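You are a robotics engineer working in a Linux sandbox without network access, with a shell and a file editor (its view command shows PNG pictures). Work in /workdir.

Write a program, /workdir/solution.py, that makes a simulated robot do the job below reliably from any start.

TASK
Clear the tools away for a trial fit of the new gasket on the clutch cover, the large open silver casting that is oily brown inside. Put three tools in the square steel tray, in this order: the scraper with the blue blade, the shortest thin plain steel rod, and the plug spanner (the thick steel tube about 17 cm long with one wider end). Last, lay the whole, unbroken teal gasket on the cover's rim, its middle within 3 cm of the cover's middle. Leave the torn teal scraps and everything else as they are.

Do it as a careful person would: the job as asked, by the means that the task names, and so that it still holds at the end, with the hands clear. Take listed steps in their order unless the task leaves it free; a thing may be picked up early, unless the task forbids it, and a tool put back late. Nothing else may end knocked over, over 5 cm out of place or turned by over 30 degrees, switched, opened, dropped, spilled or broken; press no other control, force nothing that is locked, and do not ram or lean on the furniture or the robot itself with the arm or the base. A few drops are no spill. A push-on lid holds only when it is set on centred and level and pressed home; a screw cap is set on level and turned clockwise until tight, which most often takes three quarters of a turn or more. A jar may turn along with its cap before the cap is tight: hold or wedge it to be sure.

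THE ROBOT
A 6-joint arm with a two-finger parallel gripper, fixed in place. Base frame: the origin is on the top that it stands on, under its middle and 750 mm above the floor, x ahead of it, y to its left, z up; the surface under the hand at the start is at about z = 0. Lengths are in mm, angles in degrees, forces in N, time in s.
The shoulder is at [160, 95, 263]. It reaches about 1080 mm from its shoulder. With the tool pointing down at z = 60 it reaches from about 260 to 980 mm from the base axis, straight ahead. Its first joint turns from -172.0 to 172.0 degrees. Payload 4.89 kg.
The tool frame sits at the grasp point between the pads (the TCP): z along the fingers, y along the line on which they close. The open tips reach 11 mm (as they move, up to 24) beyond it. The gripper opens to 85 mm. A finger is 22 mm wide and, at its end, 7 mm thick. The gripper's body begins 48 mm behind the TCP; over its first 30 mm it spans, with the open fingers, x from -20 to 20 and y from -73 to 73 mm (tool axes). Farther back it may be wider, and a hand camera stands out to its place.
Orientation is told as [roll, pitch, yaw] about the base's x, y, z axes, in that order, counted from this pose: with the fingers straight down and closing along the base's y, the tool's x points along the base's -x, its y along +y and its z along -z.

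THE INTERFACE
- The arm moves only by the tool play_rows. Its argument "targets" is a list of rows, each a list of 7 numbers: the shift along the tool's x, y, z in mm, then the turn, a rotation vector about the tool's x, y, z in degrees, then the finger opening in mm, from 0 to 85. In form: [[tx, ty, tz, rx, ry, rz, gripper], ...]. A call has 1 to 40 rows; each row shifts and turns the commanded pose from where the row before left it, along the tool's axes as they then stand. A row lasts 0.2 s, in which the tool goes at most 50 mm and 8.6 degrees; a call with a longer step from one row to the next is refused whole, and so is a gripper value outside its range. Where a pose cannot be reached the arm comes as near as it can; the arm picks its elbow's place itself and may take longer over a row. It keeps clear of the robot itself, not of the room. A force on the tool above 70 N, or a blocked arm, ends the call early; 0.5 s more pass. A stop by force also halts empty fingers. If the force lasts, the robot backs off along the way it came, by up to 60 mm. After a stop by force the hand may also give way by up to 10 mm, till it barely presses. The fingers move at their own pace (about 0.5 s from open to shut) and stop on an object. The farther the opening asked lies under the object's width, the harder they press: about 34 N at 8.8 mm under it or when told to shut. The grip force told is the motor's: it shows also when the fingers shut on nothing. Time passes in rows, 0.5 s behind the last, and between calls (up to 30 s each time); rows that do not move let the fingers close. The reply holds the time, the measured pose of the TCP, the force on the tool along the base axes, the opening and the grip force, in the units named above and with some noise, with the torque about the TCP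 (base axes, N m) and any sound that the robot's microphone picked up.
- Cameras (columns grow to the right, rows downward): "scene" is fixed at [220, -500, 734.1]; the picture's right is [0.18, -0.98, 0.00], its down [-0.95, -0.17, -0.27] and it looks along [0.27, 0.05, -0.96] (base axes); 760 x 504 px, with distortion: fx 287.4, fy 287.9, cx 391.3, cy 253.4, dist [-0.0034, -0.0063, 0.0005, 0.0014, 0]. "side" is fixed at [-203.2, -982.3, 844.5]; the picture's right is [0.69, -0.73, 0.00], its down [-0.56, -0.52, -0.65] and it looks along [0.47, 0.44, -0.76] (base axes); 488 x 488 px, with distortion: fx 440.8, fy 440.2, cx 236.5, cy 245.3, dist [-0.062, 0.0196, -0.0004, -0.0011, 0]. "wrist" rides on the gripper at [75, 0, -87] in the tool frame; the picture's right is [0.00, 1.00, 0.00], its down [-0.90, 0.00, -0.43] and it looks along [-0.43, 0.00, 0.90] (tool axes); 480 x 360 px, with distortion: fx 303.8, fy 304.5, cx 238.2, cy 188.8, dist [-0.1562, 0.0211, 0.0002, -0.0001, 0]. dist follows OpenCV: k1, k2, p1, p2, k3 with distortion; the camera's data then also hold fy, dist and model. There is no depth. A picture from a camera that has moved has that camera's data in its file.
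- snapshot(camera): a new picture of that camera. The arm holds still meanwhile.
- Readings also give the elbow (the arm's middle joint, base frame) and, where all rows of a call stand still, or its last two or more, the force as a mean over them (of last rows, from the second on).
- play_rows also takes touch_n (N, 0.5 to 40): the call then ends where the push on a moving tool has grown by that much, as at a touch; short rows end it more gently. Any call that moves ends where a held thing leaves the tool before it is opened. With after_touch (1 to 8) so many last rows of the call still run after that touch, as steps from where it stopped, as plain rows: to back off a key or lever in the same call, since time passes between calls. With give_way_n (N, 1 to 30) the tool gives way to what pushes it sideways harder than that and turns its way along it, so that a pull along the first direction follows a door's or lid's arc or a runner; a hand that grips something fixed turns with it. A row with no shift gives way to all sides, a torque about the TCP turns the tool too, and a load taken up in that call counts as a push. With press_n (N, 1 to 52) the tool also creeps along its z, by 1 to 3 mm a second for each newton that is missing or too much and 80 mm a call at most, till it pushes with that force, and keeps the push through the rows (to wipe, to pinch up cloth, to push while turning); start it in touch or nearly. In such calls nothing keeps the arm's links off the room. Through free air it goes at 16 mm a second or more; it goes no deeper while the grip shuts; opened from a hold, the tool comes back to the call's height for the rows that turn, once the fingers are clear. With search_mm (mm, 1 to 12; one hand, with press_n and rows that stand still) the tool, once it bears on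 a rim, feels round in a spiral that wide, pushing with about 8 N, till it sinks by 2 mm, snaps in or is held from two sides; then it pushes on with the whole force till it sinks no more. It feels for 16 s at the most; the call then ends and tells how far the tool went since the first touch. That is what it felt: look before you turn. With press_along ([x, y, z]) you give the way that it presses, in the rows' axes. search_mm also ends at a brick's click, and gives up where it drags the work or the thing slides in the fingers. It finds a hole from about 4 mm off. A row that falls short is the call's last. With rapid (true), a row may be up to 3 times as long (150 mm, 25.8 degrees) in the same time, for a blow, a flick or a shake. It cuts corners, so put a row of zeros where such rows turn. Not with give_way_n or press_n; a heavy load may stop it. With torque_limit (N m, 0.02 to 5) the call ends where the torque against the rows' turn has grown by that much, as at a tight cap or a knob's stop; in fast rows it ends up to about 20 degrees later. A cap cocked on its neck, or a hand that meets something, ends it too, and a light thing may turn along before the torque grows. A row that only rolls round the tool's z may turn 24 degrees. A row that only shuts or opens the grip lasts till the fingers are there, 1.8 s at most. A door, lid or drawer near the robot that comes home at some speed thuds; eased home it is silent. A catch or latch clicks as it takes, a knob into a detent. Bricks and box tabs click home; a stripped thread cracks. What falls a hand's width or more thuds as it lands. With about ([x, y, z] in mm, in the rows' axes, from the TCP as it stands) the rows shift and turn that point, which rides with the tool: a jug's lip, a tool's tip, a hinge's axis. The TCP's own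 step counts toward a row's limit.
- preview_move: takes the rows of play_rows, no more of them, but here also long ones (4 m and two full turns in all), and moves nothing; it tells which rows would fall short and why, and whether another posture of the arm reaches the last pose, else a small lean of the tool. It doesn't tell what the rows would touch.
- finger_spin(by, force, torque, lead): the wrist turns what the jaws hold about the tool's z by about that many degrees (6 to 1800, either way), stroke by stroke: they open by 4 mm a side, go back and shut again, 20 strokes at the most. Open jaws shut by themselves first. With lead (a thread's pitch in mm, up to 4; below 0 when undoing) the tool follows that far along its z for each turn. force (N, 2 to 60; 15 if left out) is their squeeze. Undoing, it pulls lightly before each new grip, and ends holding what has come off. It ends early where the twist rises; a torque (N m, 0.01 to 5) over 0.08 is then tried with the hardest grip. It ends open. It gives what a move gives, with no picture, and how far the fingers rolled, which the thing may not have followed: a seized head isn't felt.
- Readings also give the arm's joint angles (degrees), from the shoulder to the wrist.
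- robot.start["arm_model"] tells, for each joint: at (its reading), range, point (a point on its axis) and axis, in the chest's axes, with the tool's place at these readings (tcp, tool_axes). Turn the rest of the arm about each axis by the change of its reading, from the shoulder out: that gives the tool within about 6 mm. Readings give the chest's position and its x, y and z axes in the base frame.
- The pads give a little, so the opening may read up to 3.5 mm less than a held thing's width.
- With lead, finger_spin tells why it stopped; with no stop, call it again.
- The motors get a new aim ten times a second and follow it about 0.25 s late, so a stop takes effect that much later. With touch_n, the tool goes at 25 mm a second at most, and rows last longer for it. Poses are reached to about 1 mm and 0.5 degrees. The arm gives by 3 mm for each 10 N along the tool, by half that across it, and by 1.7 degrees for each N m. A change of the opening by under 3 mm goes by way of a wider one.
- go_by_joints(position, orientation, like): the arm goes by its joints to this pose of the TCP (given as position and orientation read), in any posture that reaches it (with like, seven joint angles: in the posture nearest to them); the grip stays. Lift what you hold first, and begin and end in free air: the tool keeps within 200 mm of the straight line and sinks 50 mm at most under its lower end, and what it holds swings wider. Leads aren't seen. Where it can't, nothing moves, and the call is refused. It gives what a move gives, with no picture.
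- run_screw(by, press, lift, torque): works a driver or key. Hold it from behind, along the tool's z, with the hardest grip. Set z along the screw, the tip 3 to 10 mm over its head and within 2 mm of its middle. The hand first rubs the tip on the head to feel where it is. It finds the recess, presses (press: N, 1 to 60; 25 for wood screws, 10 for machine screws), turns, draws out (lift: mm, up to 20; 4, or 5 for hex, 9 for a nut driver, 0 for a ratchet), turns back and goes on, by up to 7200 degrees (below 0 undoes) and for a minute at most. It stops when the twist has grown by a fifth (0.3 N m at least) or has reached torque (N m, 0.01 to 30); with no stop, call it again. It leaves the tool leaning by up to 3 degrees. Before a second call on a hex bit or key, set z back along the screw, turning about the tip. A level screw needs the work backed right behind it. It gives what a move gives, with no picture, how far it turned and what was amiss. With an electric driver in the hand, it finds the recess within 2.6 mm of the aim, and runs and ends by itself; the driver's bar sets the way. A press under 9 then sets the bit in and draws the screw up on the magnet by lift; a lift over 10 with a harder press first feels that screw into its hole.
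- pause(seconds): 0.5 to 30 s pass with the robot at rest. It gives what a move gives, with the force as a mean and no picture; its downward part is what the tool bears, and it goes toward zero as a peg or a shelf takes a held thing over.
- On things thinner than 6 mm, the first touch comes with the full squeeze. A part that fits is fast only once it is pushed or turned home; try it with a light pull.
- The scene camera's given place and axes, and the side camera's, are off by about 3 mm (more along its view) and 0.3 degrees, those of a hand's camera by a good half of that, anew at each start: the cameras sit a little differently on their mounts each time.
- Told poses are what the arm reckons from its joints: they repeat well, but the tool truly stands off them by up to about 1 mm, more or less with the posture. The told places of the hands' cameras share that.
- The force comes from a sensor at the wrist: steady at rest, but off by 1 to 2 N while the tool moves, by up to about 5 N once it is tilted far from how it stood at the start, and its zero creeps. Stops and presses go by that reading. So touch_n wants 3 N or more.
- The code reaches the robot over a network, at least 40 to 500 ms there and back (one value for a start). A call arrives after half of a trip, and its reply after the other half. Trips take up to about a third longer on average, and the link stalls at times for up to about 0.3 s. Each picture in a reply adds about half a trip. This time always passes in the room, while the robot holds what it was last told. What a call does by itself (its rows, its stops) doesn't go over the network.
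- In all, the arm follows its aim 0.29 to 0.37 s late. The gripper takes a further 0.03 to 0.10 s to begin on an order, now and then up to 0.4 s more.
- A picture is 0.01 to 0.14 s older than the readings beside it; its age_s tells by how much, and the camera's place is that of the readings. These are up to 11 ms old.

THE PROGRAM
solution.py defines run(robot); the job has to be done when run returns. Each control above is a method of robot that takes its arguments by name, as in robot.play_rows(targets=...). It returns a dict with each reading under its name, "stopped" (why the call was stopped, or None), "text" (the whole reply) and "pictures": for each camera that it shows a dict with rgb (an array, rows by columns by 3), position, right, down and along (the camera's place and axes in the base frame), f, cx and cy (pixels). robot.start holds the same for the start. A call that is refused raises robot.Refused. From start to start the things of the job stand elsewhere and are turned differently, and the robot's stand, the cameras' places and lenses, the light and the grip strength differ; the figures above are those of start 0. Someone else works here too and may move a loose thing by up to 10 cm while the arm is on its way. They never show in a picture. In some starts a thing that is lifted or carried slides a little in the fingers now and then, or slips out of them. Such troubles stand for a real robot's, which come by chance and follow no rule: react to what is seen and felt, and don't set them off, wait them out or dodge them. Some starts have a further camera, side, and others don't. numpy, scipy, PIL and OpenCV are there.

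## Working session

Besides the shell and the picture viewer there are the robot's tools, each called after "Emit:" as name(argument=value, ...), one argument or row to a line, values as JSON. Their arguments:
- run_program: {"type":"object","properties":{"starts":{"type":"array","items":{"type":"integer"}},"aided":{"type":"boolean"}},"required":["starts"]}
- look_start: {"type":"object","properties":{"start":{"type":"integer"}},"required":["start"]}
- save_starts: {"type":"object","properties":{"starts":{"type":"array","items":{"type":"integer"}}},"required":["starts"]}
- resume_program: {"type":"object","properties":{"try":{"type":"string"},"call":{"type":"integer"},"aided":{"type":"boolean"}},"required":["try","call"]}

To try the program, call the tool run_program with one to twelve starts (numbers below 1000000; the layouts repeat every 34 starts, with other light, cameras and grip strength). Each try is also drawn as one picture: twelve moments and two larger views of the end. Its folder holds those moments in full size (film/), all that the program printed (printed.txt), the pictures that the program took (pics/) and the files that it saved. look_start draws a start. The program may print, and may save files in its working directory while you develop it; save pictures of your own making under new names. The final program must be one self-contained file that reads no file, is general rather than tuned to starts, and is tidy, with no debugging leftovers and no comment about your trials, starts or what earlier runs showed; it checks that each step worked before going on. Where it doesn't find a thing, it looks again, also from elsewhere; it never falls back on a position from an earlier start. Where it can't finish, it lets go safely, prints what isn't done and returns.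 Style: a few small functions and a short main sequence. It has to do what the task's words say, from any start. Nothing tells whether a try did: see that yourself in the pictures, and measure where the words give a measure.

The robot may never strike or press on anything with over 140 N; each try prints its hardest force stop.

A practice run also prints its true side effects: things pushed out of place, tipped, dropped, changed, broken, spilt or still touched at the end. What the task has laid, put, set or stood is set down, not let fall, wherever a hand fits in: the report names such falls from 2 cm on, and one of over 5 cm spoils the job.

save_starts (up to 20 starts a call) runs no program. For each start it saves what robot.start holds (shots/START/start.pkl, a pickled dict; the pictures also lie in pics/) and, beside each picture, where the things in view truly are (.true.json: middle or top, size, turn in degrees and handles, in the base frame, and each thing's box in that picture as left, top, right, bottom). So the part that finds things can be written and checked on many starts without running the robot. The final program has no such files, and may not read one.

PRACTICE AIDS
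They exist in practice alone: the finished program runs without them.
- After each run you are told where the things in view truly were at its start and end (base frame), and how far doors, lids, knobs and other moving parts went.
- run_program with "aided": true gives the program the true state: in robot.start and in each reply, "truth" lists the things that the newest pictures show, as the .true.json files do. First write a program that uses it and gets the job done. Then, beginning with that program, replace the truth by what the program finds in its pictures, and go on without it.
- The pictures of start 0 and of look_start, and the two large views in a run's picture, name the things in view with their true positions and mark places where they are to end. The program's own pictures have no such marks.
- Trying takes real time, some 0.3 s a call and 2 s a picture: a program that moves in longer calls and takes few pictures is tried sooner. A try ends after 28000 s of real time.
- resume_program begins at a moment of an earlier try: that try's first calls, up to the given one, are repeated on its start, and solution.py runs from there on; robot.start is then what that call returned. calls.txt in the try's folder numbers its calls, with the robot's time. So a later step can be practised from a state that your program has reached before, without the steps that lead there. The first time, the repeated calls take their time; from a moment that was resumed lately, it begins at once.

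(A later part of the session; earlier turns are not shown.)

```bash
cd /workdir && cat dev/main.py
```

```text
"""Puts three tools in the steel tray, then lays the new gasket on the clutch cover's rim.

Things are found by fitting their outlines to the wrist camera's pictures. Units are mm and degrees.
"""
from collections import namedtuple
from functools import partial
from itertools import product

import cv2
import numpy as np
from scipy import fft
from scipy.optimize import minimize
from scipy.spatial.transform import Rotation

UP = np.array([0.0, 0.0, 1.0])
DOWN = np.diag([-1.0, 1.0, -1.0])

Fit = namedtuple('Fit', 'score centre axes')
Hold = namedtuple('Hold', 'shape width position axes')  # a held thing, and the hand's pose as it took it


class Setback(Exception):
    """A step did not work out; it may be tried again."""


class Slip(Setback):
    def __init__(self, shape):
        super().__init__(f'the {shape.name} slipped out of the fingers')
        self.shape = shape


# ---------------------------------------------------------------- geometry

def turn(axis, degrees):
    return Rotation.from_rotvec(np.multiply(axis, degrees), degrees=True).as_matrix()


def flat(degrees):
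    return np.array([np.cos(np.radians(degrees)), np.sin(np.radians(degrees)), 0.0])


def heading(vector):
    return np.degrees(np.arctan2(vector[1], vector[0]))


def angle(a, b):
    return np.degrees(np.arctan2(np.linalg.norm(np.cross(a, b)), np.dot(a, b)))


def apart(a, b):
    """Distance on the level."""
    return np.hypot(*(a - b)[:2])


def hand(yaw, lean=0.0, roll=0.0):
    """Tool axes with the fingers down and the camera behind, leaning back from the heading `yaw`."""
    return turn(UP, yaw) @ turn([1, 0, 0], roll) @ DOWN @ turn([0, 1, 0], -lean)


# ---------------------------------------------------------------- what the things look like

BRIGHT, STEEL, TEAL, BLUE = (.3, .4, .3), (0, 0, 1), (-3, 1.5, 1.5), (-1, -1, 2)  # weights of log R, G, B
RIM_HEIGHT = 62.5
COVER_MIDDLE = (-5.5, -11, 0)  # from the middle of its rim
RING = [(90, 120), (80, 124), (68, 126), (6, 122), (-6, 119), (-42, 104), (-55, 96), (-60, 95), (-75, 96),
        (-102, 102), (-113, 104), (-120, 103), (-125, 100), (-128, 91), (-132, 72), (-133, 54), (-132, 48),
        (-125, 35), (-122, 25), (-119, -19), (-114, -45), (-107, -67), (-97, -87), (-84, -104), (-70, -116),
        (-53, -125), (-34, -130), (-16, -132), (5, -130), (32, -125), (50, -119), (65, -109), (77, -96),
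        (83, -86), (90, -65), (98, -52), (101, -45), (113, 4), (118, 19), (129, 44), (131, 54), (130, 65),
        (123, 79), (101, 110), (96, 116), (90, 120)]
LUGS = [(67, 133), (1, 129), (-90.5, 98.5), (128, 69), (-118, 15.5), (111, -2.5), (-107, -70.5), (83, -72.5),
        (37.5, -124), (-27.5, -134.5)]


def edge(corners, colour, weight=1.0, signed=True, step=4.0):
    """Probes along a path that has the thing on its left.

    A row holds place, outward normal, colour, weight, and whether the thing must be the stronger in that colour.
    """
    corners = np.array([(*corner, 0)[:3] for corner in corners], float)
    run = np.r_[0, np.cumsum(np.linalg.norm(np.diff(corners, axis=0), axis=1))]
    stops = np.linspace(0, run[-1], int(np.ceil(run[-1] / step)) + 1)
    path = np.stack([np.interp(stops, run, column) for column in corners.T], 1)
    normal = np.cross(np.diff(path, axis=0), UP)
    normal /= np.linalg.norm(normal, axis=1)[:, None]
    return np.c_[(path[1:] + path[:-1]) / 2, normal, np.tile([*colour, weight, signed], (len(normal), 1))]


def flanks(profile, colour, **how):
    """Both sides of a long thing, from stations (along, half width[, height])."""
    right = [(along, -half, *height) for along, half, *height in profile]
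    return np.r_[edge(right, colour, **how), edge(profile[::-1], colour, **how)]


def bar(first, last, half, weight=1.0):
    return flanks([(first, half), (last, half)], STEEL, weight=weight, signed=False)


def end(at, half):
    return edge([(at, -half), (at, half)], STEEL, step=2, signed=False)


def band(loop, half, colour, **how):
    outer, inner = edge(loop, colour, **how), edge(loop[::-1], colour, **how)
    probes = np.r_[outer, inner]
    probes[:, :3] += half * probes[:, 3:6]
    return probes


def arc(middle, radius, first, last):
    return [tuple(middle[:2] + radius * flat(a)[:2]) for a in np.linspace(first, last, 9)]


def ring(colour):
    """The sealing face, with its bolt lugs, that the gasket and the cover share."""
    strip = band(RING, 3.1, colour, step=6)
    lugs = np.concatenate([edge(arc(lug, 7, 0, 360), colour) for lug in LUGS])
    off_lugs = np.linalg.norm(strip[:, None, :2] - LUGS, axis=2).min(1) > 8
    off_strip = [abs(cv2.pointPolygonTest(np.float32(RING), tuple(p), True)) > 4.5 for p in lugs[:, :2]]
    return np.r_[strip[off_lugs], lugs[off_strip]]


def square(half, radius):
    loop = [p for a in (0, 90, 180, 270) for p in arc((half - radius) * 2 ** .5 * flat(a + 45), radius, a, a + 90)]
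    return loop + loop[:1]


class Shape:
    """A thing's outline, and pairs of flanks that would show it to be part of something longer.

    `sure` is the score that a close look must reach, `heights` are where to start looking, `free` names the
    shifts (x, y, z) and turns (r, p, w) to fit, and the outline repeats after a turn of `span`.
    """

    def __init__(self, name, sure, heights, free, outline, absent=(), span=360):
        self.name, self.sure, self.heights, self.free, self.span = name, sure, heights, free, span
        parts = [np.concatenate(outline)] + list(absent)
        self.probes = np.concatenate(parts)
        self.part = np.repeat(np.arange(len(parts)), [len(part) for part in parts])
        self.radius = np.abs(parts[0][:, :2]).max()

    def outline(self, fit):
        return fit.centre + self.probes[self.part == 0, :3] @ fit.axes.T


GASKET = Shape('gasket', .75, (3, 23, 43, 63), 'xyzrpw', [ring(TEAL)])
COVER = Shape('clutch cover', .6, (RIM_HEIGHT,), 'xyw', [ring(BRIGHT)])
TRAY = Shape('tray', .45, (39.5,), 'xyw', span=90, outline=[
    edge(square(83, 15), BRIGHT, signed=False, step=5), band(square(83, 15), 1.3, BRIGHT, weight=.25, step=5)])
SCRAPER = Shape('scraper', .7, (12, 70), 'xyzpw', [
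    flanks([(24, 13, 2), (60, 16, -3), (88, 16.5, -7)], BLUE, step=3), edge([(89, -16, -7), (89, 16, -7)], BLUE, step=2),
    edge([(14, 9, 10), (14, -9, 10)], BLUE, step=2), flanks([(-84, 12, 6), (10, 12, 6)], STEEL, weight=.6, signed=False),
    end(-88, 9)])
ROD = Shape('short rod', .58, (15,), 'xyzpw', span=180, outline=[
    bar(-64, 64, 4.7), end(67, 3), end(-67, 3), flanks([(-64, 4.7), (64, 4.7)], STEEL, weight=.3)],
    absent=[bar(way * 72, way * 96, half, -.5) for way in (1, -1) for half in (4.7, 10)])
SPANNER = Shape('plug spanner', .68, (10,), 'xyzpw', outline=[
    bar(-85, -43, 10.2, 2), bar(-22, 85, 5.2), end(87, 4), end(-87, 8),
    flanks([(-85, 10.2), (-43, 10.2), (-25, 5.2)], BRIGHT, weight=2), flanks([(-25, 5.2), (85, 5.2)], BRIGHT)],
    absent=[bar(92, 116, 5.2, -1), bar(-116, -92, 5.2, -1), bar(-116, -92, 10, -1)])
PADS = Shape('finger pads', .6, (), 'xyz', [
    probes for low, high in ((44.3, 49.8), (-49.8, -44.3)) for probes in (
        edge([(-4, high), (-28, high), (-28, low), (-4, low)], BRIGHT, step=1.5),
        edge([(9, low), (9, high)], BRIGHT, signed=False, step=1))])


# ---------------------------------------------------------------- fitting outlines to pictures

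NOISE = .08  # steps in log colour below this count for little


class View:
    """A picture in log colours. With the fingers' `opening`, the part that they hide counts as unseen."""

    def __init__(self, picture, opening=None, shift=0.0):
        self.picture, self.opening = picture, opening
        self.eye = np.add(picture['position'], shift)
        self.axes = np.array([picture['right'], picture['down'], picture['along']], float)
        rgb = np.float32(picture['rgb'])
        self.image = np.log(rgb + .15 * rgb.mean() + 3)

    def pixels(self, points):
        lens, (rows, columns) = self.picture, self.image.shape[:2]
        x, y, z = np.moveaxis((points - self.eye) @ self.axes.T, -1, 0)
        x, y = x / np.maximum(z, 1), y / np.maximum(z, 1)
        k1, k2, p1, p2, k3 = lens['dist']
        r2 = x * x + y * y
        gain = 1 + r2 * (k1 + r2 * (k2 + r2 * k3))
        u = lens['f'] * (x * gain + 2 * p1 * x * y + p2 * (r2 + 2 * x * x)) + lens['cx']
        v = lens['fy'] * (y * gain + 2 * p2 * x * y + p1 * (r2 + 2 * y * y)) + lens['cy']
        seen = (r2 < 2.5) & (u > 2) & (v > 2) & (u < columns - 3) & (v < rows - 3)
        if self.opening is not None:
            seen &= (y < (.12 if self.opening > 70 else .06)) | (np.abs(x) < self.opening / 290)
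        return np.float32(u), np.float32(v), seen

    def blurred(self, near, mm):
        return cv2.GaussianBlur(self.image, (0, 0), max(.3, mm * self.picture['f'] / np.linalg.norm(near - self.eye)))

    def middle(self):
        return self.eye - self.axes[2] * self.eye[2] / self.axes[2, 2]


def votes(view, image, probes, centre, axes, reach):
    """How well each probe agrees with an edge in the picture (-1 to 1), and whether it is seen."""
    place, normal = centre + probes[:, :3] @ axes.T, probes[:, 3:6] @ axes.T
    tangent = np.cross(axes[:, 2], normal)
    u, v, seen = view.pixels(place + reach * np.array([-normal, normal, -tangent, tangent]))
    value = (cv2.remap(image, u, v, cv2.INTER_LINEAR) * probes[:, 6:9]).sum(-1)
    across, along = value[0] - value[1], value[2] - value[3]
    power = across ** 2 + along ** 2 + NOISE ** 2
    return np.where(probes[:, 10], across / np.sqrt(power), (across ** 2 - along ** 2) / power), seen.all(0)


def score(shape, views, images, centre, axes, reach, share=.9):
    """Mean vote, less that of the flanks that should be absent; seeing under `share` of the outline costs."""
    total, count, weight = 0, 0, np.abs(shape.probes[:, 9])
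    for view, image in zip(views, images):
        vote, seen = votes(view, image, shape.probes, centre, axes, reach)
        total = total + np.bincount(shape.part, vote * weight * seen)
        count = count + np.bincount(shape.part, weight * seen)
    unseen = np.maximum(share * np.bincount(shape.part, weight) - count, 0)
    total[1:] += .4 * unseen[1:]
    mean = total / (count + unseen)
    return mean[0] - .6 * mean[1:].max(initial=0)


def refine(shape, views, centre, axes, free=None, share=.9, reaches=(3, 1.5)):
    """The best fit near a given pose."""
    slots = ['xyzrpw'.index(letter) for letter in free or shape.free]

    def moved(x):
        change = np.zeros(6)
        change[slots] = x
        return centre + change[:3], axes @ Rotation.from_rotvec(change[3:] / shape.radius).as_matrix()

    for reach in reaches:
        images = [view.blurred(centre, reach / 2) for view in views]
        simplex = reach * np.eye(len(slots) + 1, len(slots), -1)
        best = minimize(lambda x: -score(shape, views, images, *moved(x), reach, share), simplex[0],
                        method='Nelder-Mead', options=dict(initial_simplex=simplex, xatol=.1, fatol=1e-3))
        centre, axes = moved(best.x)
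    return Fit(-best.fun, centre, axes)


def edge_spectra(shape, view, grid):
    """For each kind of probe in a shape: the spectrum of the picture's edge directions on a level grid."""
    u, v, seen = view.pixels(grid)
    top = cv2.GaussianBlur(cv2.remap(view.image, u, v, cv2.INTER_LINEAR), (0, 0), .7)
    seen = cv2.erode(np.uint8(seen), np.ones((3, 3)))
    kinds = shape.probes[:, [6, 7, 8, 10]]
    for kind in np.unique(kinds, axis=0):
        gy, gx = np.gradient(top @ np.float32(kind[:3]))
        field, power = -2 * (gx + 1j * gy) * seen, 1 if kind[3] else 2
        field = (field / np.sqrt(np.abs(field) ** 2 + NOISE ** 2)) ** power
        yield fft.fft2(np.complex64(field)), power, shape.probes[(kinds == kind).all(1)]


def sweep(shape, view, middle, half, height, cell=2.0):
    """Tries every place and heading in a level square, and yields the best few poses."""
    n = fft.next_fast_len(int(2 * (half + shape.radius) / cell))
    ticks = (np.arange(n) - n // 2) * cell
    grid = np.stack([*np.meshgrid(ticks + middle[0], ticks + middle[1]), np.full((n, n), height)], -1)
    spectra = list(edge_spectra(shape, view, grid))
    best, best_yaw = np.full((n, n), -np.inf), np.zeros((n, n))
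    for yaw in np.arange(0, shape.span, 2.5):
        spin, product_sum = np.exp(1j * np.radians(yaw)), 0
        for spectrum, power, probes in spectra:
            place = np.round((probes[:, 0] + 1j * probes[:, 1]) * spin / cell)
            kernel = np.zeros((n, n), np.complex64)
            np.add.at(kernel, (place.imag.astype(int), place.real.astype(int)),
                      probes[:, 9] * ((probes[:, 3] + 1j * probes[:, 4]) * spin) ** power)
            product_sum = product_sum + spectrum * fft.fft2(kernel).conj()
        match = fft.ifft2(product_sum).real
        best_yaw[match > best] = yaw
        best = np.maximum(best, match)
    best[np.abs(grid - middle)[..., :2].max(-1) > half] = -np.inf
    for _ in range(3):
        at = np.unravel_index(best.argmax(), best.shape)
        yield grid[at], turn(UP, best_yaw[at])
        best[np.linalg.norm(grid - grid[at], axis=-1) < 25] = -np.inf


def single_fits(shape, view, middle, half):
    """Likely places of a thing in one picture."""
    free = shape.free if shape is GASKET else 'xyw'
    return [refine(shape, [view], centre, axes, free)
            for height in shape.heights for centre, axes in sweep(shape, view, middle, half, height)]


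def stereo_fits(shape, views, middle, half):
    """Likely places of a thing in two pictures, which together tell its height; the best comes first."""
    fits, images = [], [view.blurred(middle, 1.5) for view in views]
    for view in views:
        for centre, axes in sweep(shape, view, middle, half, middle[2]):
            if 'z' in shape.free:
                ray = centre - view.eye
                centre = max((centre + ray * (z - centre[2]) / ray[2] for z in range(0, 100, 4)),
                             key=lambda place: score(shape, views, images, place, axes, 3))
            fits.append(refine(shape, views, centre, axes))
    return sorted(fits, key=lambda fit: -fit.score)


def camera_error(view, position, axes):
    """How far the wrist camera sits from its told place, in tool axes, judged by the wide open pads."""
    centre, whole = position + 11 * axes[:, 0], [View(view.picture)]
    fit = max((refine(PADS, whole, centre + axes @ [x, y, 0], axes[:, ::-1], reaches=(2, 1, .5))
               for x, y in product((-3, 0, 3), repeat=2)), key=lambda fit: fit.score)
    return axes.T @ (centre - fit.centre) * (fit.score > PADS.sure)


# ---------------------------------------------------------------- the arm

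SHOULDER = np.array([60.0, 0.0, 263.0])  # on the first joint's axis
CAMERA = np.array([75.0, 0.0, -87.0])  # in the tool frame
GAZE = np.array([-.3, 0.0, .954])  # the middle of the camera's free view, above the fingers
FINGERTIP = 24.4  # beyond the TCP, when nearly shut
< truncated lines 318-371 >
...float(self.opening)] for row in rows[first:first + 40]]
            reply = self.robot.play_rows(targets=targets, **options)
            self.note(reply)
            if self.held and self.width < self.held.width / 2:
                shape, self.held = self.held.shape, None
                raise Slip(shape)
            if reply['stopped']:
                return False
        return True

    def rows_to(self, position, axes, step):
        start, goal = to_polar(self.position, self.axes), to_polar(position, axes)
        sizes = np.linalg.norm(path_rows(start, goal, 20).reshape(-1, 2, 3), axis=2)
        return path_rows(start, goal, int(20.5 * (sizes / [step, 8]).max()) + 1)

    def move(self, position, axes, step=45.0):
        if not self.play(np.r_[self.rows_to(position, axes, step), np.zeros((2, 6))]):
            raise Setback('the arm was stopped on its way')

    def lower(self, position, axes, touch):
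        """Goes down slowly to a pose, or till it touches; tells how far above the pose it ended."""
        self.play(self.rows_to(position, axes, 4), touch_n=touch)
        return self.position[2] - position[2]

    def rise(self, height, step=20.0):
        if self.position[2] < height - 3:
            self.move(np.r_[self.position[:2], height], self.axes, step)

    def travel(self, position, axes, opening, step=45.0):
        """Goes to a pose, over the things on the bench, setting the fingers on the way."""
        self.rise(TRAVEL_HEIGHT)
        self.opening = opening
        self.move(np.r_[position[:2], max(position[2], TRAVEL_HEIGHT)], axes, step)
        if position[2] < TRAVEL_HEIGHT - 3:
            self.lower(position, axes, 6)

    def fingers(self, opening):
        self.opening = opening
        self.play(np.zeros((2, 6)))

    def grip(self, shape, width):
        before = self.opening
        self.fingers(0)
        if abs(self.width - width) > 1.5 + .1 * width:
            self.fingers(before)
            raise Setback(f'the fingers did not close on the {shape.name}')
        self.held = Hold(shape, width, self.position, self.axes)

    def release(self):
        self.held = None
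        self.fingers(self.width + 6)
        self.rise(self.position[2] + 60)

    def put_back(self):
        """Sets a held thing down where it was taken or, if the way there is blocked, where the hand is."""
        if self.held:
            position, axes = self.held.position, self.held.axes
            height = max(self.position[2], position[2] + 90, TRAVEL_HEIGHT)
            self.play(self.rows_to(np.r_[self.position[:2], height], self.axes, 15))
            if not self.play(self.rows_to(np.r_[position[:2], height], axes, 25)):
                position, axes = np.r_[self.position[:2], FINGERTIP], self.axes
            self.lower(position, axes, 6)
            self.release()

    def view(self):
        picture = self.robot.snapshot(camera='wrist')['pictures']['wrist']
        return View(picture, self.opening, self.axes @ self.camera_shift)

    def look(self, target, distance):
        """Takes a picture of a place from the base's side, as upright as the reach allows."""
        for swing, lean in product((0, -30, -60), (4, 10, -4, 16, -12, 22, 28, 34, 40)):
            axes = hand(heading(target - SHOULDER) + swing, lean)
            position = target - axes @ (distance * GAZE + CAMERA)
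            if in_reach(position, axes):
                self.travel(position, axes, WIDE)
                break
        return self.view()


# ---------------------------------------------------------------- finding things

SURVEY = [(-25, 350, -8), (-45, 500, 8), (-74, 680, 8), (-88, 470, -12)]  # bearing, radius, lean
SECOND_SURVEY = [(-85, 720, 20), (-60, 650, 12), (-65, 420, -12), (-5, 330, -4)]


def distinct(fits, merit):
    """The three best fits that are plausible and lie in different places."""
    kept = []
    for fit in sorted(fits, key=merit, reverse=True):
        if fit.score > .35 and all(apart(fit.centre, other.centre) > 30 for other in kept):
            kept.append(fit)
    return kept[:3]


class Bench:
    """Finds things with the wrist camera and remembers where they were last seen."""

    def __init__(self, arm):
        self.arm, self.views, self.close, self.places, self.doubted = arm, [], [], {}, {}

    def survey(self, stations):
        """Takes wide pictures of the bench, which also show how the camera sits on its mount."""
        arm, shots = self.arm, []
        for bearing, radius, lean in stations:
            arm.travel(SHOULDER + radius * flat(bearing) + 70 * UP, hand(bearing, lean), WIDE)
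            shots.append((arm.view(), arm.position, arm.axes))
        arm.camera_shift = np.median([camera_error(*shot) for shot in shots], axis=0)
        self.views = [View(view.picture, WIDE, axes @ arm.camera_shift) for view, _, axes in shots]

    def expect(self, shape, position):
        """Notes that a thing should be somewhere near a place."""
        self.places[shape] = Fit(0, position * [1, 1, 0], np.eye(3))

    def spotted(self, shape):
        fits = [fit for view in self.views for fit in single_fits(shape, view, view.middle(), 300)]
        return distinct(fits, lambda fit: fit.score)

    def guesses(self, shape):
        """Places worth a close look: the last known one, those around it, then those that surveys show."""
        last = self.places.get(shape)
        if last and last.score:
            yield last
        if last:
            fits = single_fits(shape, self.arm.look(last.centre, 400), last.centre, 170)
            yield from distinct(fits, lambda fit: fit.score - apart(fit.centre, last.centre) / 500)
        else:
            yield from self.spotted(shape)
        for stations in (SURVEY, SECOND_SURVEY):
            self.survey(stations)
            yield from self.spotted(shape)

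    def close_views(self, shape, guess):
        """Two pictures of a guessed place, taken from either side of the thing."""
        if shape in (GASKET, COVER, TRAY):
            across, distance = flat(heading(guess.centre - SHOULDER) + 90), 150 + 1.7 * shape.radius
        else:
            across, distance = flat(heading(guess.axes[:, 1])), 235
        return [self.arm.look(guess.centre + side * across, distance) for side in (45, -45)]

    def convinces(self, shape, fit):
        """Rims and other shafts resemble the rod: it must lie low, and match better outside the cover's bowl."""
        if shape is not ROD:
            return fit.score > shape.sure
        in_bowl = apart(fit.centre, self.places[COVER].centre) < 80
        return fit.centre[2] < 45 and fit.score > shape.sure + (0 if in_bowl else .1)

    def find(self, shape):
        for guess in self.guesses(shape):
            self.close = self.close_views(shape, guess)
            for fit in stereo_fits(shape, self.close, guess.centre, 50):
                if self.convinces(shape, fit):
                    self.places[shape] = fit
                    return fit
        raise Setback(f'the {shape.name} was not found')

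    def confirm(self, shape):
        """Checks from where the hand is that a thing has not been moved, unless a close look has settled that."""
        found, doubted = self.places[shape], self.doubted.get(shape)
        fit = refine(shape, [self.arm.view()], found.centre, found.axes, 'xyw', share=.25)
        if fit.score > .42 and apart(fit.centre, found.centre) < 9:
            return
        if doubted is None or apart(doubted.centre, found.centre) > 5:
            self.doubted[shape] = found
            raise Setback(f'the {shape.name} was not where it had been seen')


# ---------------------------------------------------------------- the tools

# grip: where along the tool; width, opening: of the fingers; depth: of their tips under the tool's axis;
# lean: of the hand; slot: place and heading in the tray, whose y axis points away from the robot
Tool = namedtuple('Tool', 'shape grip width opening depth lean slot')
TOOLS = [Tool(SCRAPER, -52, 28, 44, 10, 5, (-4, -4, 45)),
         Tool(ROD, -12, 9.7, 20, 12, 12, (23, -25, 45)),
         Tool(SPANNER, -58, 19.7, 34, 9.5, 0, (18.7, -.3, 124.5))]


def tool_pose(tool, point, yaw, least_lean):
    """The hand's pose at a tool's grip point, and its lean, which is no more than the reach calls for."""
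    for extra, roll in sorted(product(range(0, 36, 2), range(-36, 37, 2)), key=lambda o: o[0] ** 2 + 1.5 * o[1] ** 2):
        lean = least_lean + extra
        axes = hand(yaw, lean, roll)
        beyond = (tool.depth - 11 * abs(np.sin(np.radians(lean)))) / np.cos(np.radians(lean))
        position = point - (FINGERTIP - beyond) * axes[:, 2]
        if in_reach(position, axes) and in_reach(position + 80 * UP, axes):
            return position, axes, lean
    raise Setback(f'the {tool.shape.name} is out of reach')


def pick_tool(arm, bench, tool):
    """Grips a tool; gives the hand's lean at which the tool hangs level."""
    fit = bench.find(tool.shape)
    along = fit.axes[:, 0]
    if tool.shape.span == 180 and along @ (fit.centre - SHOULDER) < 0:
        along = -along
    point = fit.centre + tool.grip * along
    if point[2] < tool.depth + 5:
        point[2] = tool.depth + .5
    position, axes, lean = tool_pose(tool, point, heading(along), tool.lean)
    arm.travel(position + 45 * UP, axes, tool.opening)
    bench.confirm(tool.shape)
    if arm.lower(position, axes, 5) > 12:
        raise Setback('the fingers came down on something')
    arm.grip(tool.shape, tool.width)
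    return lean - 90 + angle(along, UP)


def slot(tray, tool):
    """A tool's grip point and heading at its place in the tray."""
    away = heading(tray.centre - SHOULDER)
    ahead = away + (heading(tray.axes[:, 0]) - away + 45) % 90 - 45
    way, (x, y, turned) = 1 if ahead > away else -1, tool.slot
    centre = np.r_[tray.centre[:2], tool.depth + 5] + x * flat(ahead - 90 * way) + y * flat(ahead)
    yaw = ahead + way * (turned - 90)
    return centre + tool.grip * flat(yaw), yaw


def stow_tool(tool, arm, bench):
    """Takes a tool to the tray and sets it down in there."""
    tray = bench.find(TRAY)
    if tool.shape is ROD and ROD not in bench.places:
        bench.expect(ROD, bench.find(COVER).centre)
    lean = pick_tool(arm, bench, tool)
    position, axes, _ = tool_pose(tool, *slot(tray, tool), lean)
    arm.travel(position + 80 * UP, axes, 0, step=35)
    bench.confirm(TRAY)
    if arm.lower(position - 10 * UP, axes, 9) > 34:
        raise Setback(f'the {tool.shape.name} met the rim of the tray')
    arm.release()
    bench.expect(tool.shape, tray.centre)


def check_tool(tool, bench):
    tray = bench.find(TRAY)
    for fit in stereo_fits(tool.shape, bench.close, np.r_[tray.centre[:2], 12], 60):
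        inside = np.abs((tool.shape.outline(fit) - tray.centre) @ tray.axes)[:, :2].max() < 90
        if inside and fit.centre[2] < 36 and fit.score > .5 * tool.shape.sure:
            return
    raise Setback(f'the {tool.shape.name} was not seen in the tray')


# ---------------------------------------------------------------- the gasket

PINCHES = [(97.5, -52, 68), (122, 28, 66)]  # straight parts of its strip: x, y, heading
PINCH_DEPTH = 12.0


def pinch_pose(fit, pinch, depth):
    x, y, yaw = pinch
    axes = fit.axes @ hand(yaw)
    return fit.centre + fit.axes @ [x, y, 0] - (FINGERTIP - depth) * axes[:, 2], axes


def pick_gasket(arm, bench):
    """Pinches the gasket's strip; gives the pinch, and the gasket's pose in the tool frame."""
    fit = bench.find(GASKET)
    pinch = next((pinch for pinch in PINCHES if in_reach(*pinch_pose(fit, pinch, PINCH_DEPTH))), PINCHES[0])
    position, axes = pinch_pose(fit, pinch, PINCH_DEPTH)
    position[2] = max(position[2], FINGERTIP - 2)
    arm.travel(position + 70 * UP, axes, 26)
    bench.confirm(GASKET)
    if arm.lower(position, axes, 4) > 14:
        raise Setback('the fingers came down on something')
    arm.grip(GASKET, 6.4)
    return pinch, Fit(fit.score, arm.axes.T @ (fit.centre - arm.position), arm.axes.T @ fit.axes)


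def check_level(arm, hold):
    """Raises a setback where the scene camera shows the held gasket hanging down from the pinch."""
    view = View(arm.robot.snapshot(camera='scene')['pictures']['scene'])
    pivot, images = np.array([0, 0, hold.centre[2]]), [view.blurred(arm.position, 2)]

    def match(sag, x, y):
        axes = arm.axes @ turn([1, 0, 0], sag)
        centre = arm.position + arm.axes @ pivot + axes @ (hold.centre - pivot) + [x, y, 0] @ view.axes
        return score(GASKET, [view], images, centre, axes @ hold.axes, 4)

    level, hanging = (max(match(*trial) for trial in product(sags, *[range(-6, 7, 3)] * 2))
                      for sags in (range(0, 12, 3), range(12, 70, 3)))
    if hanging > level + .1:
        raise Setback('the gasket hangs down')


def lay_gasket(arm, bench):
    """Lays the gasket on the cover's rim, hole over hole."""
    cover = bench.find(COVER)
    pinch, hold = pick_gasket(arm, bench)
    position, axes = pinch_pose(cover, pinch, 0)
    arm.rise(position[2] + 140, step=10)
    check_level(arm, hold)
    arm.move(position + 140 * UP, axes, step=25)
    check_level(arm, hold)
    bench.confirm(COVER)
    if arm.lower(position - 10 * UP, axes, 4) > 22:
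        raise Setback('the gasket met something above the rim')
    arm.release()
    bench.places[GASKET] = cover


def check_gasket(bench):
    fit, cover = bench.find(GASKET), bench.places.get(COVER)
    on_rim = abs(fit.centre[2] - RIM_HEIGHT) < 7 and angle(fit.axes[:, 2], UP) < 5
    if not (on_rim and apart(fit.centre, cover.centre + cover.axes @ COVER_MIDDLE) < 27):
        raise Setback('the gasket does not lie true on the rim')


# ---------------------------------------------------------------- the job

def works(bench, action):
    """Runs an action and tells whether it went through. A thing that slipped is expected where the hand is."""
    try:
        action()
        return True
    except Setback as setback:
        print(f'Setback: {setback}')
        if isinstance(setback, Slip):
            bench.expect(setback.shape, bench.arm.position)
        return False


def persist(bench, action, check):
    """Tries an action a few times, freeing the hand after each setback; tells whether its check holds."""
    for _ in range(5):
        if works(bench, action) and works(bench, check):
            return True
        works(bench, bench.arm.put_back)
    return works(bench, check)


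def run(robot):
    arm = Arm(robot)
    bench = Bench(arm)
    steps = [(f'put the {tool.shape.name} in the tray', partial(stow_tool, tool, arm, bench),
              partial(check_tool, tool, bench)) for tool in TOOLS]
    steps.append(('lay the gasket on the cover', partial(lay_gasket, arm, bench), partial(check_gasket, bench)))
    while steps and persist(bench, *steps[0][1:]):
        print('Done:', steps.pop(0)[0])
    if steps:
        print('Not done:', '; '.join(step[0] for step in steps))
```

```bash
cd /workdir && cat dev/tail.py && cat dev/o1.py && cat dev/data.py && ls runs | tail -30
```

```text
# ================= practice-only logging =================
import json as _json, time as _time, builtins as _b
_LOG=open('log.txt','w'); _SN=open('snaps.jsonl','w'); _T={}; _S=dict(t=0,n=0)
_N={SCRAPER:('blue plastic scraper',0),ROD:('short steel bar',28.3),SPANNER:('long plug spanner',-95.5),GASKET:('new cover gasket',0),COVER:('clutch cover',0),TRAY:('steel soaking tray',0)}
np.set_printoptions(precision=1,suppress=True,linewidth=200)
def log(*a): _b.print('%6.1f #%d'%(_S['t'],_S['n']),*a,file=_LOG,flush=True)
def print(*a): log(*a); _b.print(*a)
class _Proxy:
    def __init__(s,r): s.r=r; s.start=r.start; s.Refused=r.Refused; s.see(r.start); s.last=r.start
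    def see(s,r):
        _S['t']=r.get('t') or _S['t']
        for t in r.get('truth') or []: _T[t['name']]=t
        return r
    def play_rows(s,**k):
        _S['n']+=1; r=s.last=s.see(s.r.play_rows(**k))
        if r['stopped'] and 'changed by as much' not in r['stopped']: log('STOP',r['stopped'][:90],r['position'],r['ft_force'])
        if 'short' in r['text']: log('SHORT',r['position'],r['text'][:200].replace('\n',' '))
        return r
    def snapshot(s,camera):
        _S['n']+=1; r=s.see(s.r.snapshot(camera=camera)); a=_S['arm']
        _SN.write(_json.dumps(dict(cam=camera,w=a.opening,p=list(a.position),R=a.axes.tolist(),shift=list(a.camera_shift),truth=[_T[n] for n,_ in _N.values() if n in _T]))+'\n'); _SN.flush(); return r
def _err(shape,f):
    n,off=_N[shape]; out='%s s%.2f at %s yaw %.1f tilt %.1f'%(shape.name,f.score,f.centre,heading(f.axes[:,0]),angle(f.axes[:,2],UP))
    if n in _T:
        t=_T[n]; c=np.array(t['centre']); A=turn(UP,t['yaw']+off)
        if shape is COVER: c=c+A@[5.5,11,0]; c[2]=62.5
        if shape is TRAY: c[2]=39.5
        out+=' ERR %s %.1f'%(A.T@(f.centre-c),(heading(f.axes[:,0])-t['yaw']-off+shape.span/2)%shape.span-shape.span/2)
    return out
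def _wrap(owner,name,after):
    f=owner[name] if isinstance(owner,dict) else getattr(owner,name)
    def g(*a,**k):
        r=f(*a,**k); after(r,*a,**k); return r
    owner.__setitem__(name,g) if isinstance(owner,dict) else setattr(owner,name,g)
G=globals()
_wrap(G,'stereo_fits',lambda r,shape,*a: log('  stereo',_err(shape,r[0]),'others',[round(float(f.score),2) for f in r[1:] if apart(f.centre,r[0].centre)>15]))
_wrap(G,'distinct',lambda r,*a: log('  guesses',[(round(float(f.score),2),*f.centre.round().astype(int).tolist()) for f in r]))
_wrap(G,'refine',lambda r,shape,views,c,*a,**k: k.get('share')==.25 and log('  confirm',shape.name,'s%.2f moved %.1f'%(r.score,apart(r.centre,c))))
_wrap(G,'tool_pose',lambda r,*a: log('  pose',r[0],'lean %.0f tilt %.0f'%(r[2],angle(r[1][:,2],-UP))))
_wrap(Arm,'lower',lambda r,a,p,*x: log('  lower gap %.1f'%r,a.position,a.robot.last['ft_force']))
_wrap(Arm,'fingers',lambda r,a,o: log('  fingers %.0f -> %.1f'%(o,a.width),a.robot.last['finger_force'],a.robot.last['ft_force']))
_wrap(Arm,'move',lambda r,a,p,*x,**k: np.linalg.norm(a.position-p)>2.5 and log('  OFF',a.position-p,p))
_wrap(Bench,'survey',lambda r,b,*a: log('survey shift',b.arm.camera_shift))
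_wrap(Arm,'__init__',lambda r,a,*x: _S.update(arm=a))
_run=run
def run(robot):
    t0=_time.process_time(); _run(_Proxy(robot)); log('end cpu %.0f'%(_time.process_time()-t0))
import sys,time; sys.path.insert(0,'/workdir/dev')
from data import *; import main; from main import *
import pickle; CAL=pickle.load(open('/workdir/dev/cal.pkl','rb'))
from multiprocessing import Pool
cv2.setNumThreads(1); np.set_printoptions(precision=2,suppress=True,linewidth=200)
SH=dict(scraper=SCRAPER,rod=ROD,spanner=SPANNER,gasket=GASKET,cover=COVER,tray=TRAY)
OFF=dict(scraper=0,rod=28.3,spanner=-95.5,gasket=0,cover=0,tray=0)
def truth(p,k):
    t=p['T'][k]; c=np.array(t['centre']); A=turn(UP,t['yaw']+OFF[k])
    if k=='gasket': A=A@turn([0,1,0],-t['tilt'])
    if k=='cover': c=c+A@[5.5,11,0]; c[2]=62.5
    if k=='tray': c[2]=39.5
    return c,A
def err(k,f,c0,A0):
    sp=SH[k].span; return np.r_[A0.T@(f.centre-c0),(heading(f.axes[:,0])-heading(A0[:,0])+sp/2)%sp-sp/2]
def crun(d):
    r=run_(d)
    for p in r:
        if p['cam']=='wrist': p['position']=p['position']+p['R']@CAL[d]
    return r
import data; run_=data.run
def V(p,o=None): return View(p,(p['w'] if o is None else o) if p['cam']=='wrist' else None)
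GOOD=[d for d in RUNS if not d.endswith(('start23','009_start8'))]
def stats(name,E):
    E=np.array(E); print(name,'mean',E.mean(0),'sd',E.std(0),'min',E.min(0),'max',E.max(0))
def one(d):
    r=crun(d); out={}
    for k,idx in dict(scraper=(5,6),rod=(15,16),spanner=(25,26),tray=(13,),cover=(35,36),gasket=(37,38)).items():
        c0,A0=truth(r[idx[0]],k); t0=time.time()
        f=stereo_fits(SH[k],[V(r[i]) for i in idx],c0+[10,-10,0],50)[0]
        out[k]=[f.score,*err(k,f,c0,A0),time.time()-t0]
        for i in dict(scraper=(7,),rod=(17,),spanner=(27,),tray=(11,21,31),cover=(44,) if '009' not in d else (),gasket=(39,))[k]:
            v=V(r[i],0 if k in('tray','cover') else None)
            g=refine(SH[k],[v],f.centre,f.axes,'xyw',share=.25)
            rng=np.random.default_rng(0); F=[]
            for _ in range(8):
                h=refine(SH[k],[v],f.centre+flat(rng.uniform(0,360))*rng.uniform(20,100),f.axes@turn(UP,rng.uniform(-15,15)),'xyw',share=.25); F.append(h.score)
            out[k+str(i)]=[g.score,*err(k,g,c0,A0),apart(g.centre,f.centre),max(F)]
    return out
if __name__=='__main__':
    O=Pool(2).map(one,GOOD)
    for k in O[-1]: stats(k,[o[k] for o in O if k in o])
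import sys; sys.path.insert(0,'/workdir/dev')
from vis import *; from mont import mont
import os
NAMES=dict(scraper='blue plastic scraper',rod='short steel bar',spanner='long plug spanner',gasket='new cover gasket',cover='clutch cover',tray='steel soaking tray')
def run(d):
    fs=[f for f in sorted(glob.glob(d+'/pics/*.png')) if not os.path.basename(f).startswith('000')]
    S=[json.loads(l) for l in open(d+'/snaps.jsonl')]
    out=[]
    for f,s in zip(fs,S):
        p=load(f); p['cam']=s['cam']; p['w']=s['w']; p['tcp']=np.array(s['p']); p['R']=np.array(s['R'])
        p['T']={k:t for k,n in NAMES.items() for t in s['truth'] if t['name']==n}; out.append(p)
    return out
RUNS=sorted(glob.glob('/workdir/runs/009_start*')+glob.glob('/workdir/runs/01[23]_start*'))
011_start18
011_start19
011_start20
011_start21
011_start22
011_start24
011_start25
011_start26
011_start27
011_start28
012_start15
013_start17
013_start18
013_start19
013_start20
013_start21
013_start22
013_start24
013_start25
013_start26
013_start27
013_start28
013_start29
014_start30
015_start31
015_start32
015_start33
015_start36
015_start48
015_start57
```

```bash
cd /workdir && sed -n 315,375p dev/main.py
```

```text
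GAZE = np.array([-.3, 0.0, .954])  # the middle of the camera's free view, above the fingers
FINGERTIP = 24.4  # beyond the TCP, when nearly shut
WIDE = 85.0
TRAVEL_HEIGHT = 115.0


def posture(position, axes):
    """The first joint's angle and how far the upper arm and forearm stretch for a pose."""
    wrist = position - 242 * axes[:, 2] - SHOULDER
    swing = heading(wrist) - np.degrees(np.arcsin(min(1, 127 / np.hypot(*wrist[:2]))))
    side = flat(swing + 90)
    link = np.cross(axes[:, 2], side)
    return swing, np.linalg.norm(wrist - 127 * side - 100 * link / np.linalg.norm(link))


def in_reach(position, axes):
    swing, stretch = posture(position, axes)
    return swing > -108 and 250 < stretch < 811


def to_polar(position, axes):
    """A pose as radius, bearing, height, lean (a rotation vector) and yaw, the yaw within the wrist's range."""
    hinge = np.cross(-UP, axes[:, 2])
    lean = hinge / max(np.linalg.norm(hinge), 1e-9) * angle(-UP, axes[:, 2])
    yaw, swing = heading((turn(lean, -1) @ axes @ DOWN)[:, 0]), posture(position, axes)[0]
    return np.r_[apart(position, SHOULDER), heading(position - SHOULDER), position[2], lean,
                 swing + (yaw - swing + 180) % 360 - 180]


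def from_polar(q):
    return SHOULDER * [1, 1, 0] + q[0] * flat(q[1]) + q[2] * UP, turn(q[3:6], 1) @ hand(q[6])


def path_rows(start, goal, count):
    """Steps between two polar poses. The arm swings where it is drawn in the most, clear of what overhangs."""
    t = np.linspace(0, 1, count + 1)
    path = start + np.outer(t, goal - start)
    path[:, 1] += (goal[1] - start[1]) * t * (1 - t) * np.clip((goal[0] - start[0]) / 150, -1, 1)
    poses = [from_polar(q) for q in path]
    return np.array([[*R0.T @ (p1 - p0), *Rotation.from_matrix(R0.T @ R1).as_rotvec(degrees=True)]
                     for (p0, R0), (p1, R1) in zip(poses, poses[1:])])


class Arm:
    def __init__(self, robot):
        self.robot, self.opening, self.camera_shift, self.held = robot, WIDE, np.zeros(3), None
        self.note(robot.start)

    def note(self, reading):
        self.position, self.width = np.array(reading['position'], float), reading['gripper_width']
        self.axes = Rotation.from_euler('xyz', reading['orientation'], degrees=True).as_matrix() @ DOWN

    def play(self, rows, **options):
        """Plays rows and tells whether they all ran; the loss of a held thing raises Slip."""
        for first in range(0, len(rows), 40):
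            targets = [[*map(float, row), float(self.opening)] for row in rows[first:first + 40]]
            reply = self.robot.play_rows(targets=targets, **options)
            self.note(reply)
            if self.held and self.width < self.held.width / 2:
                shape, self.held = self.held.shape, None
                raise Slip(shape)
```

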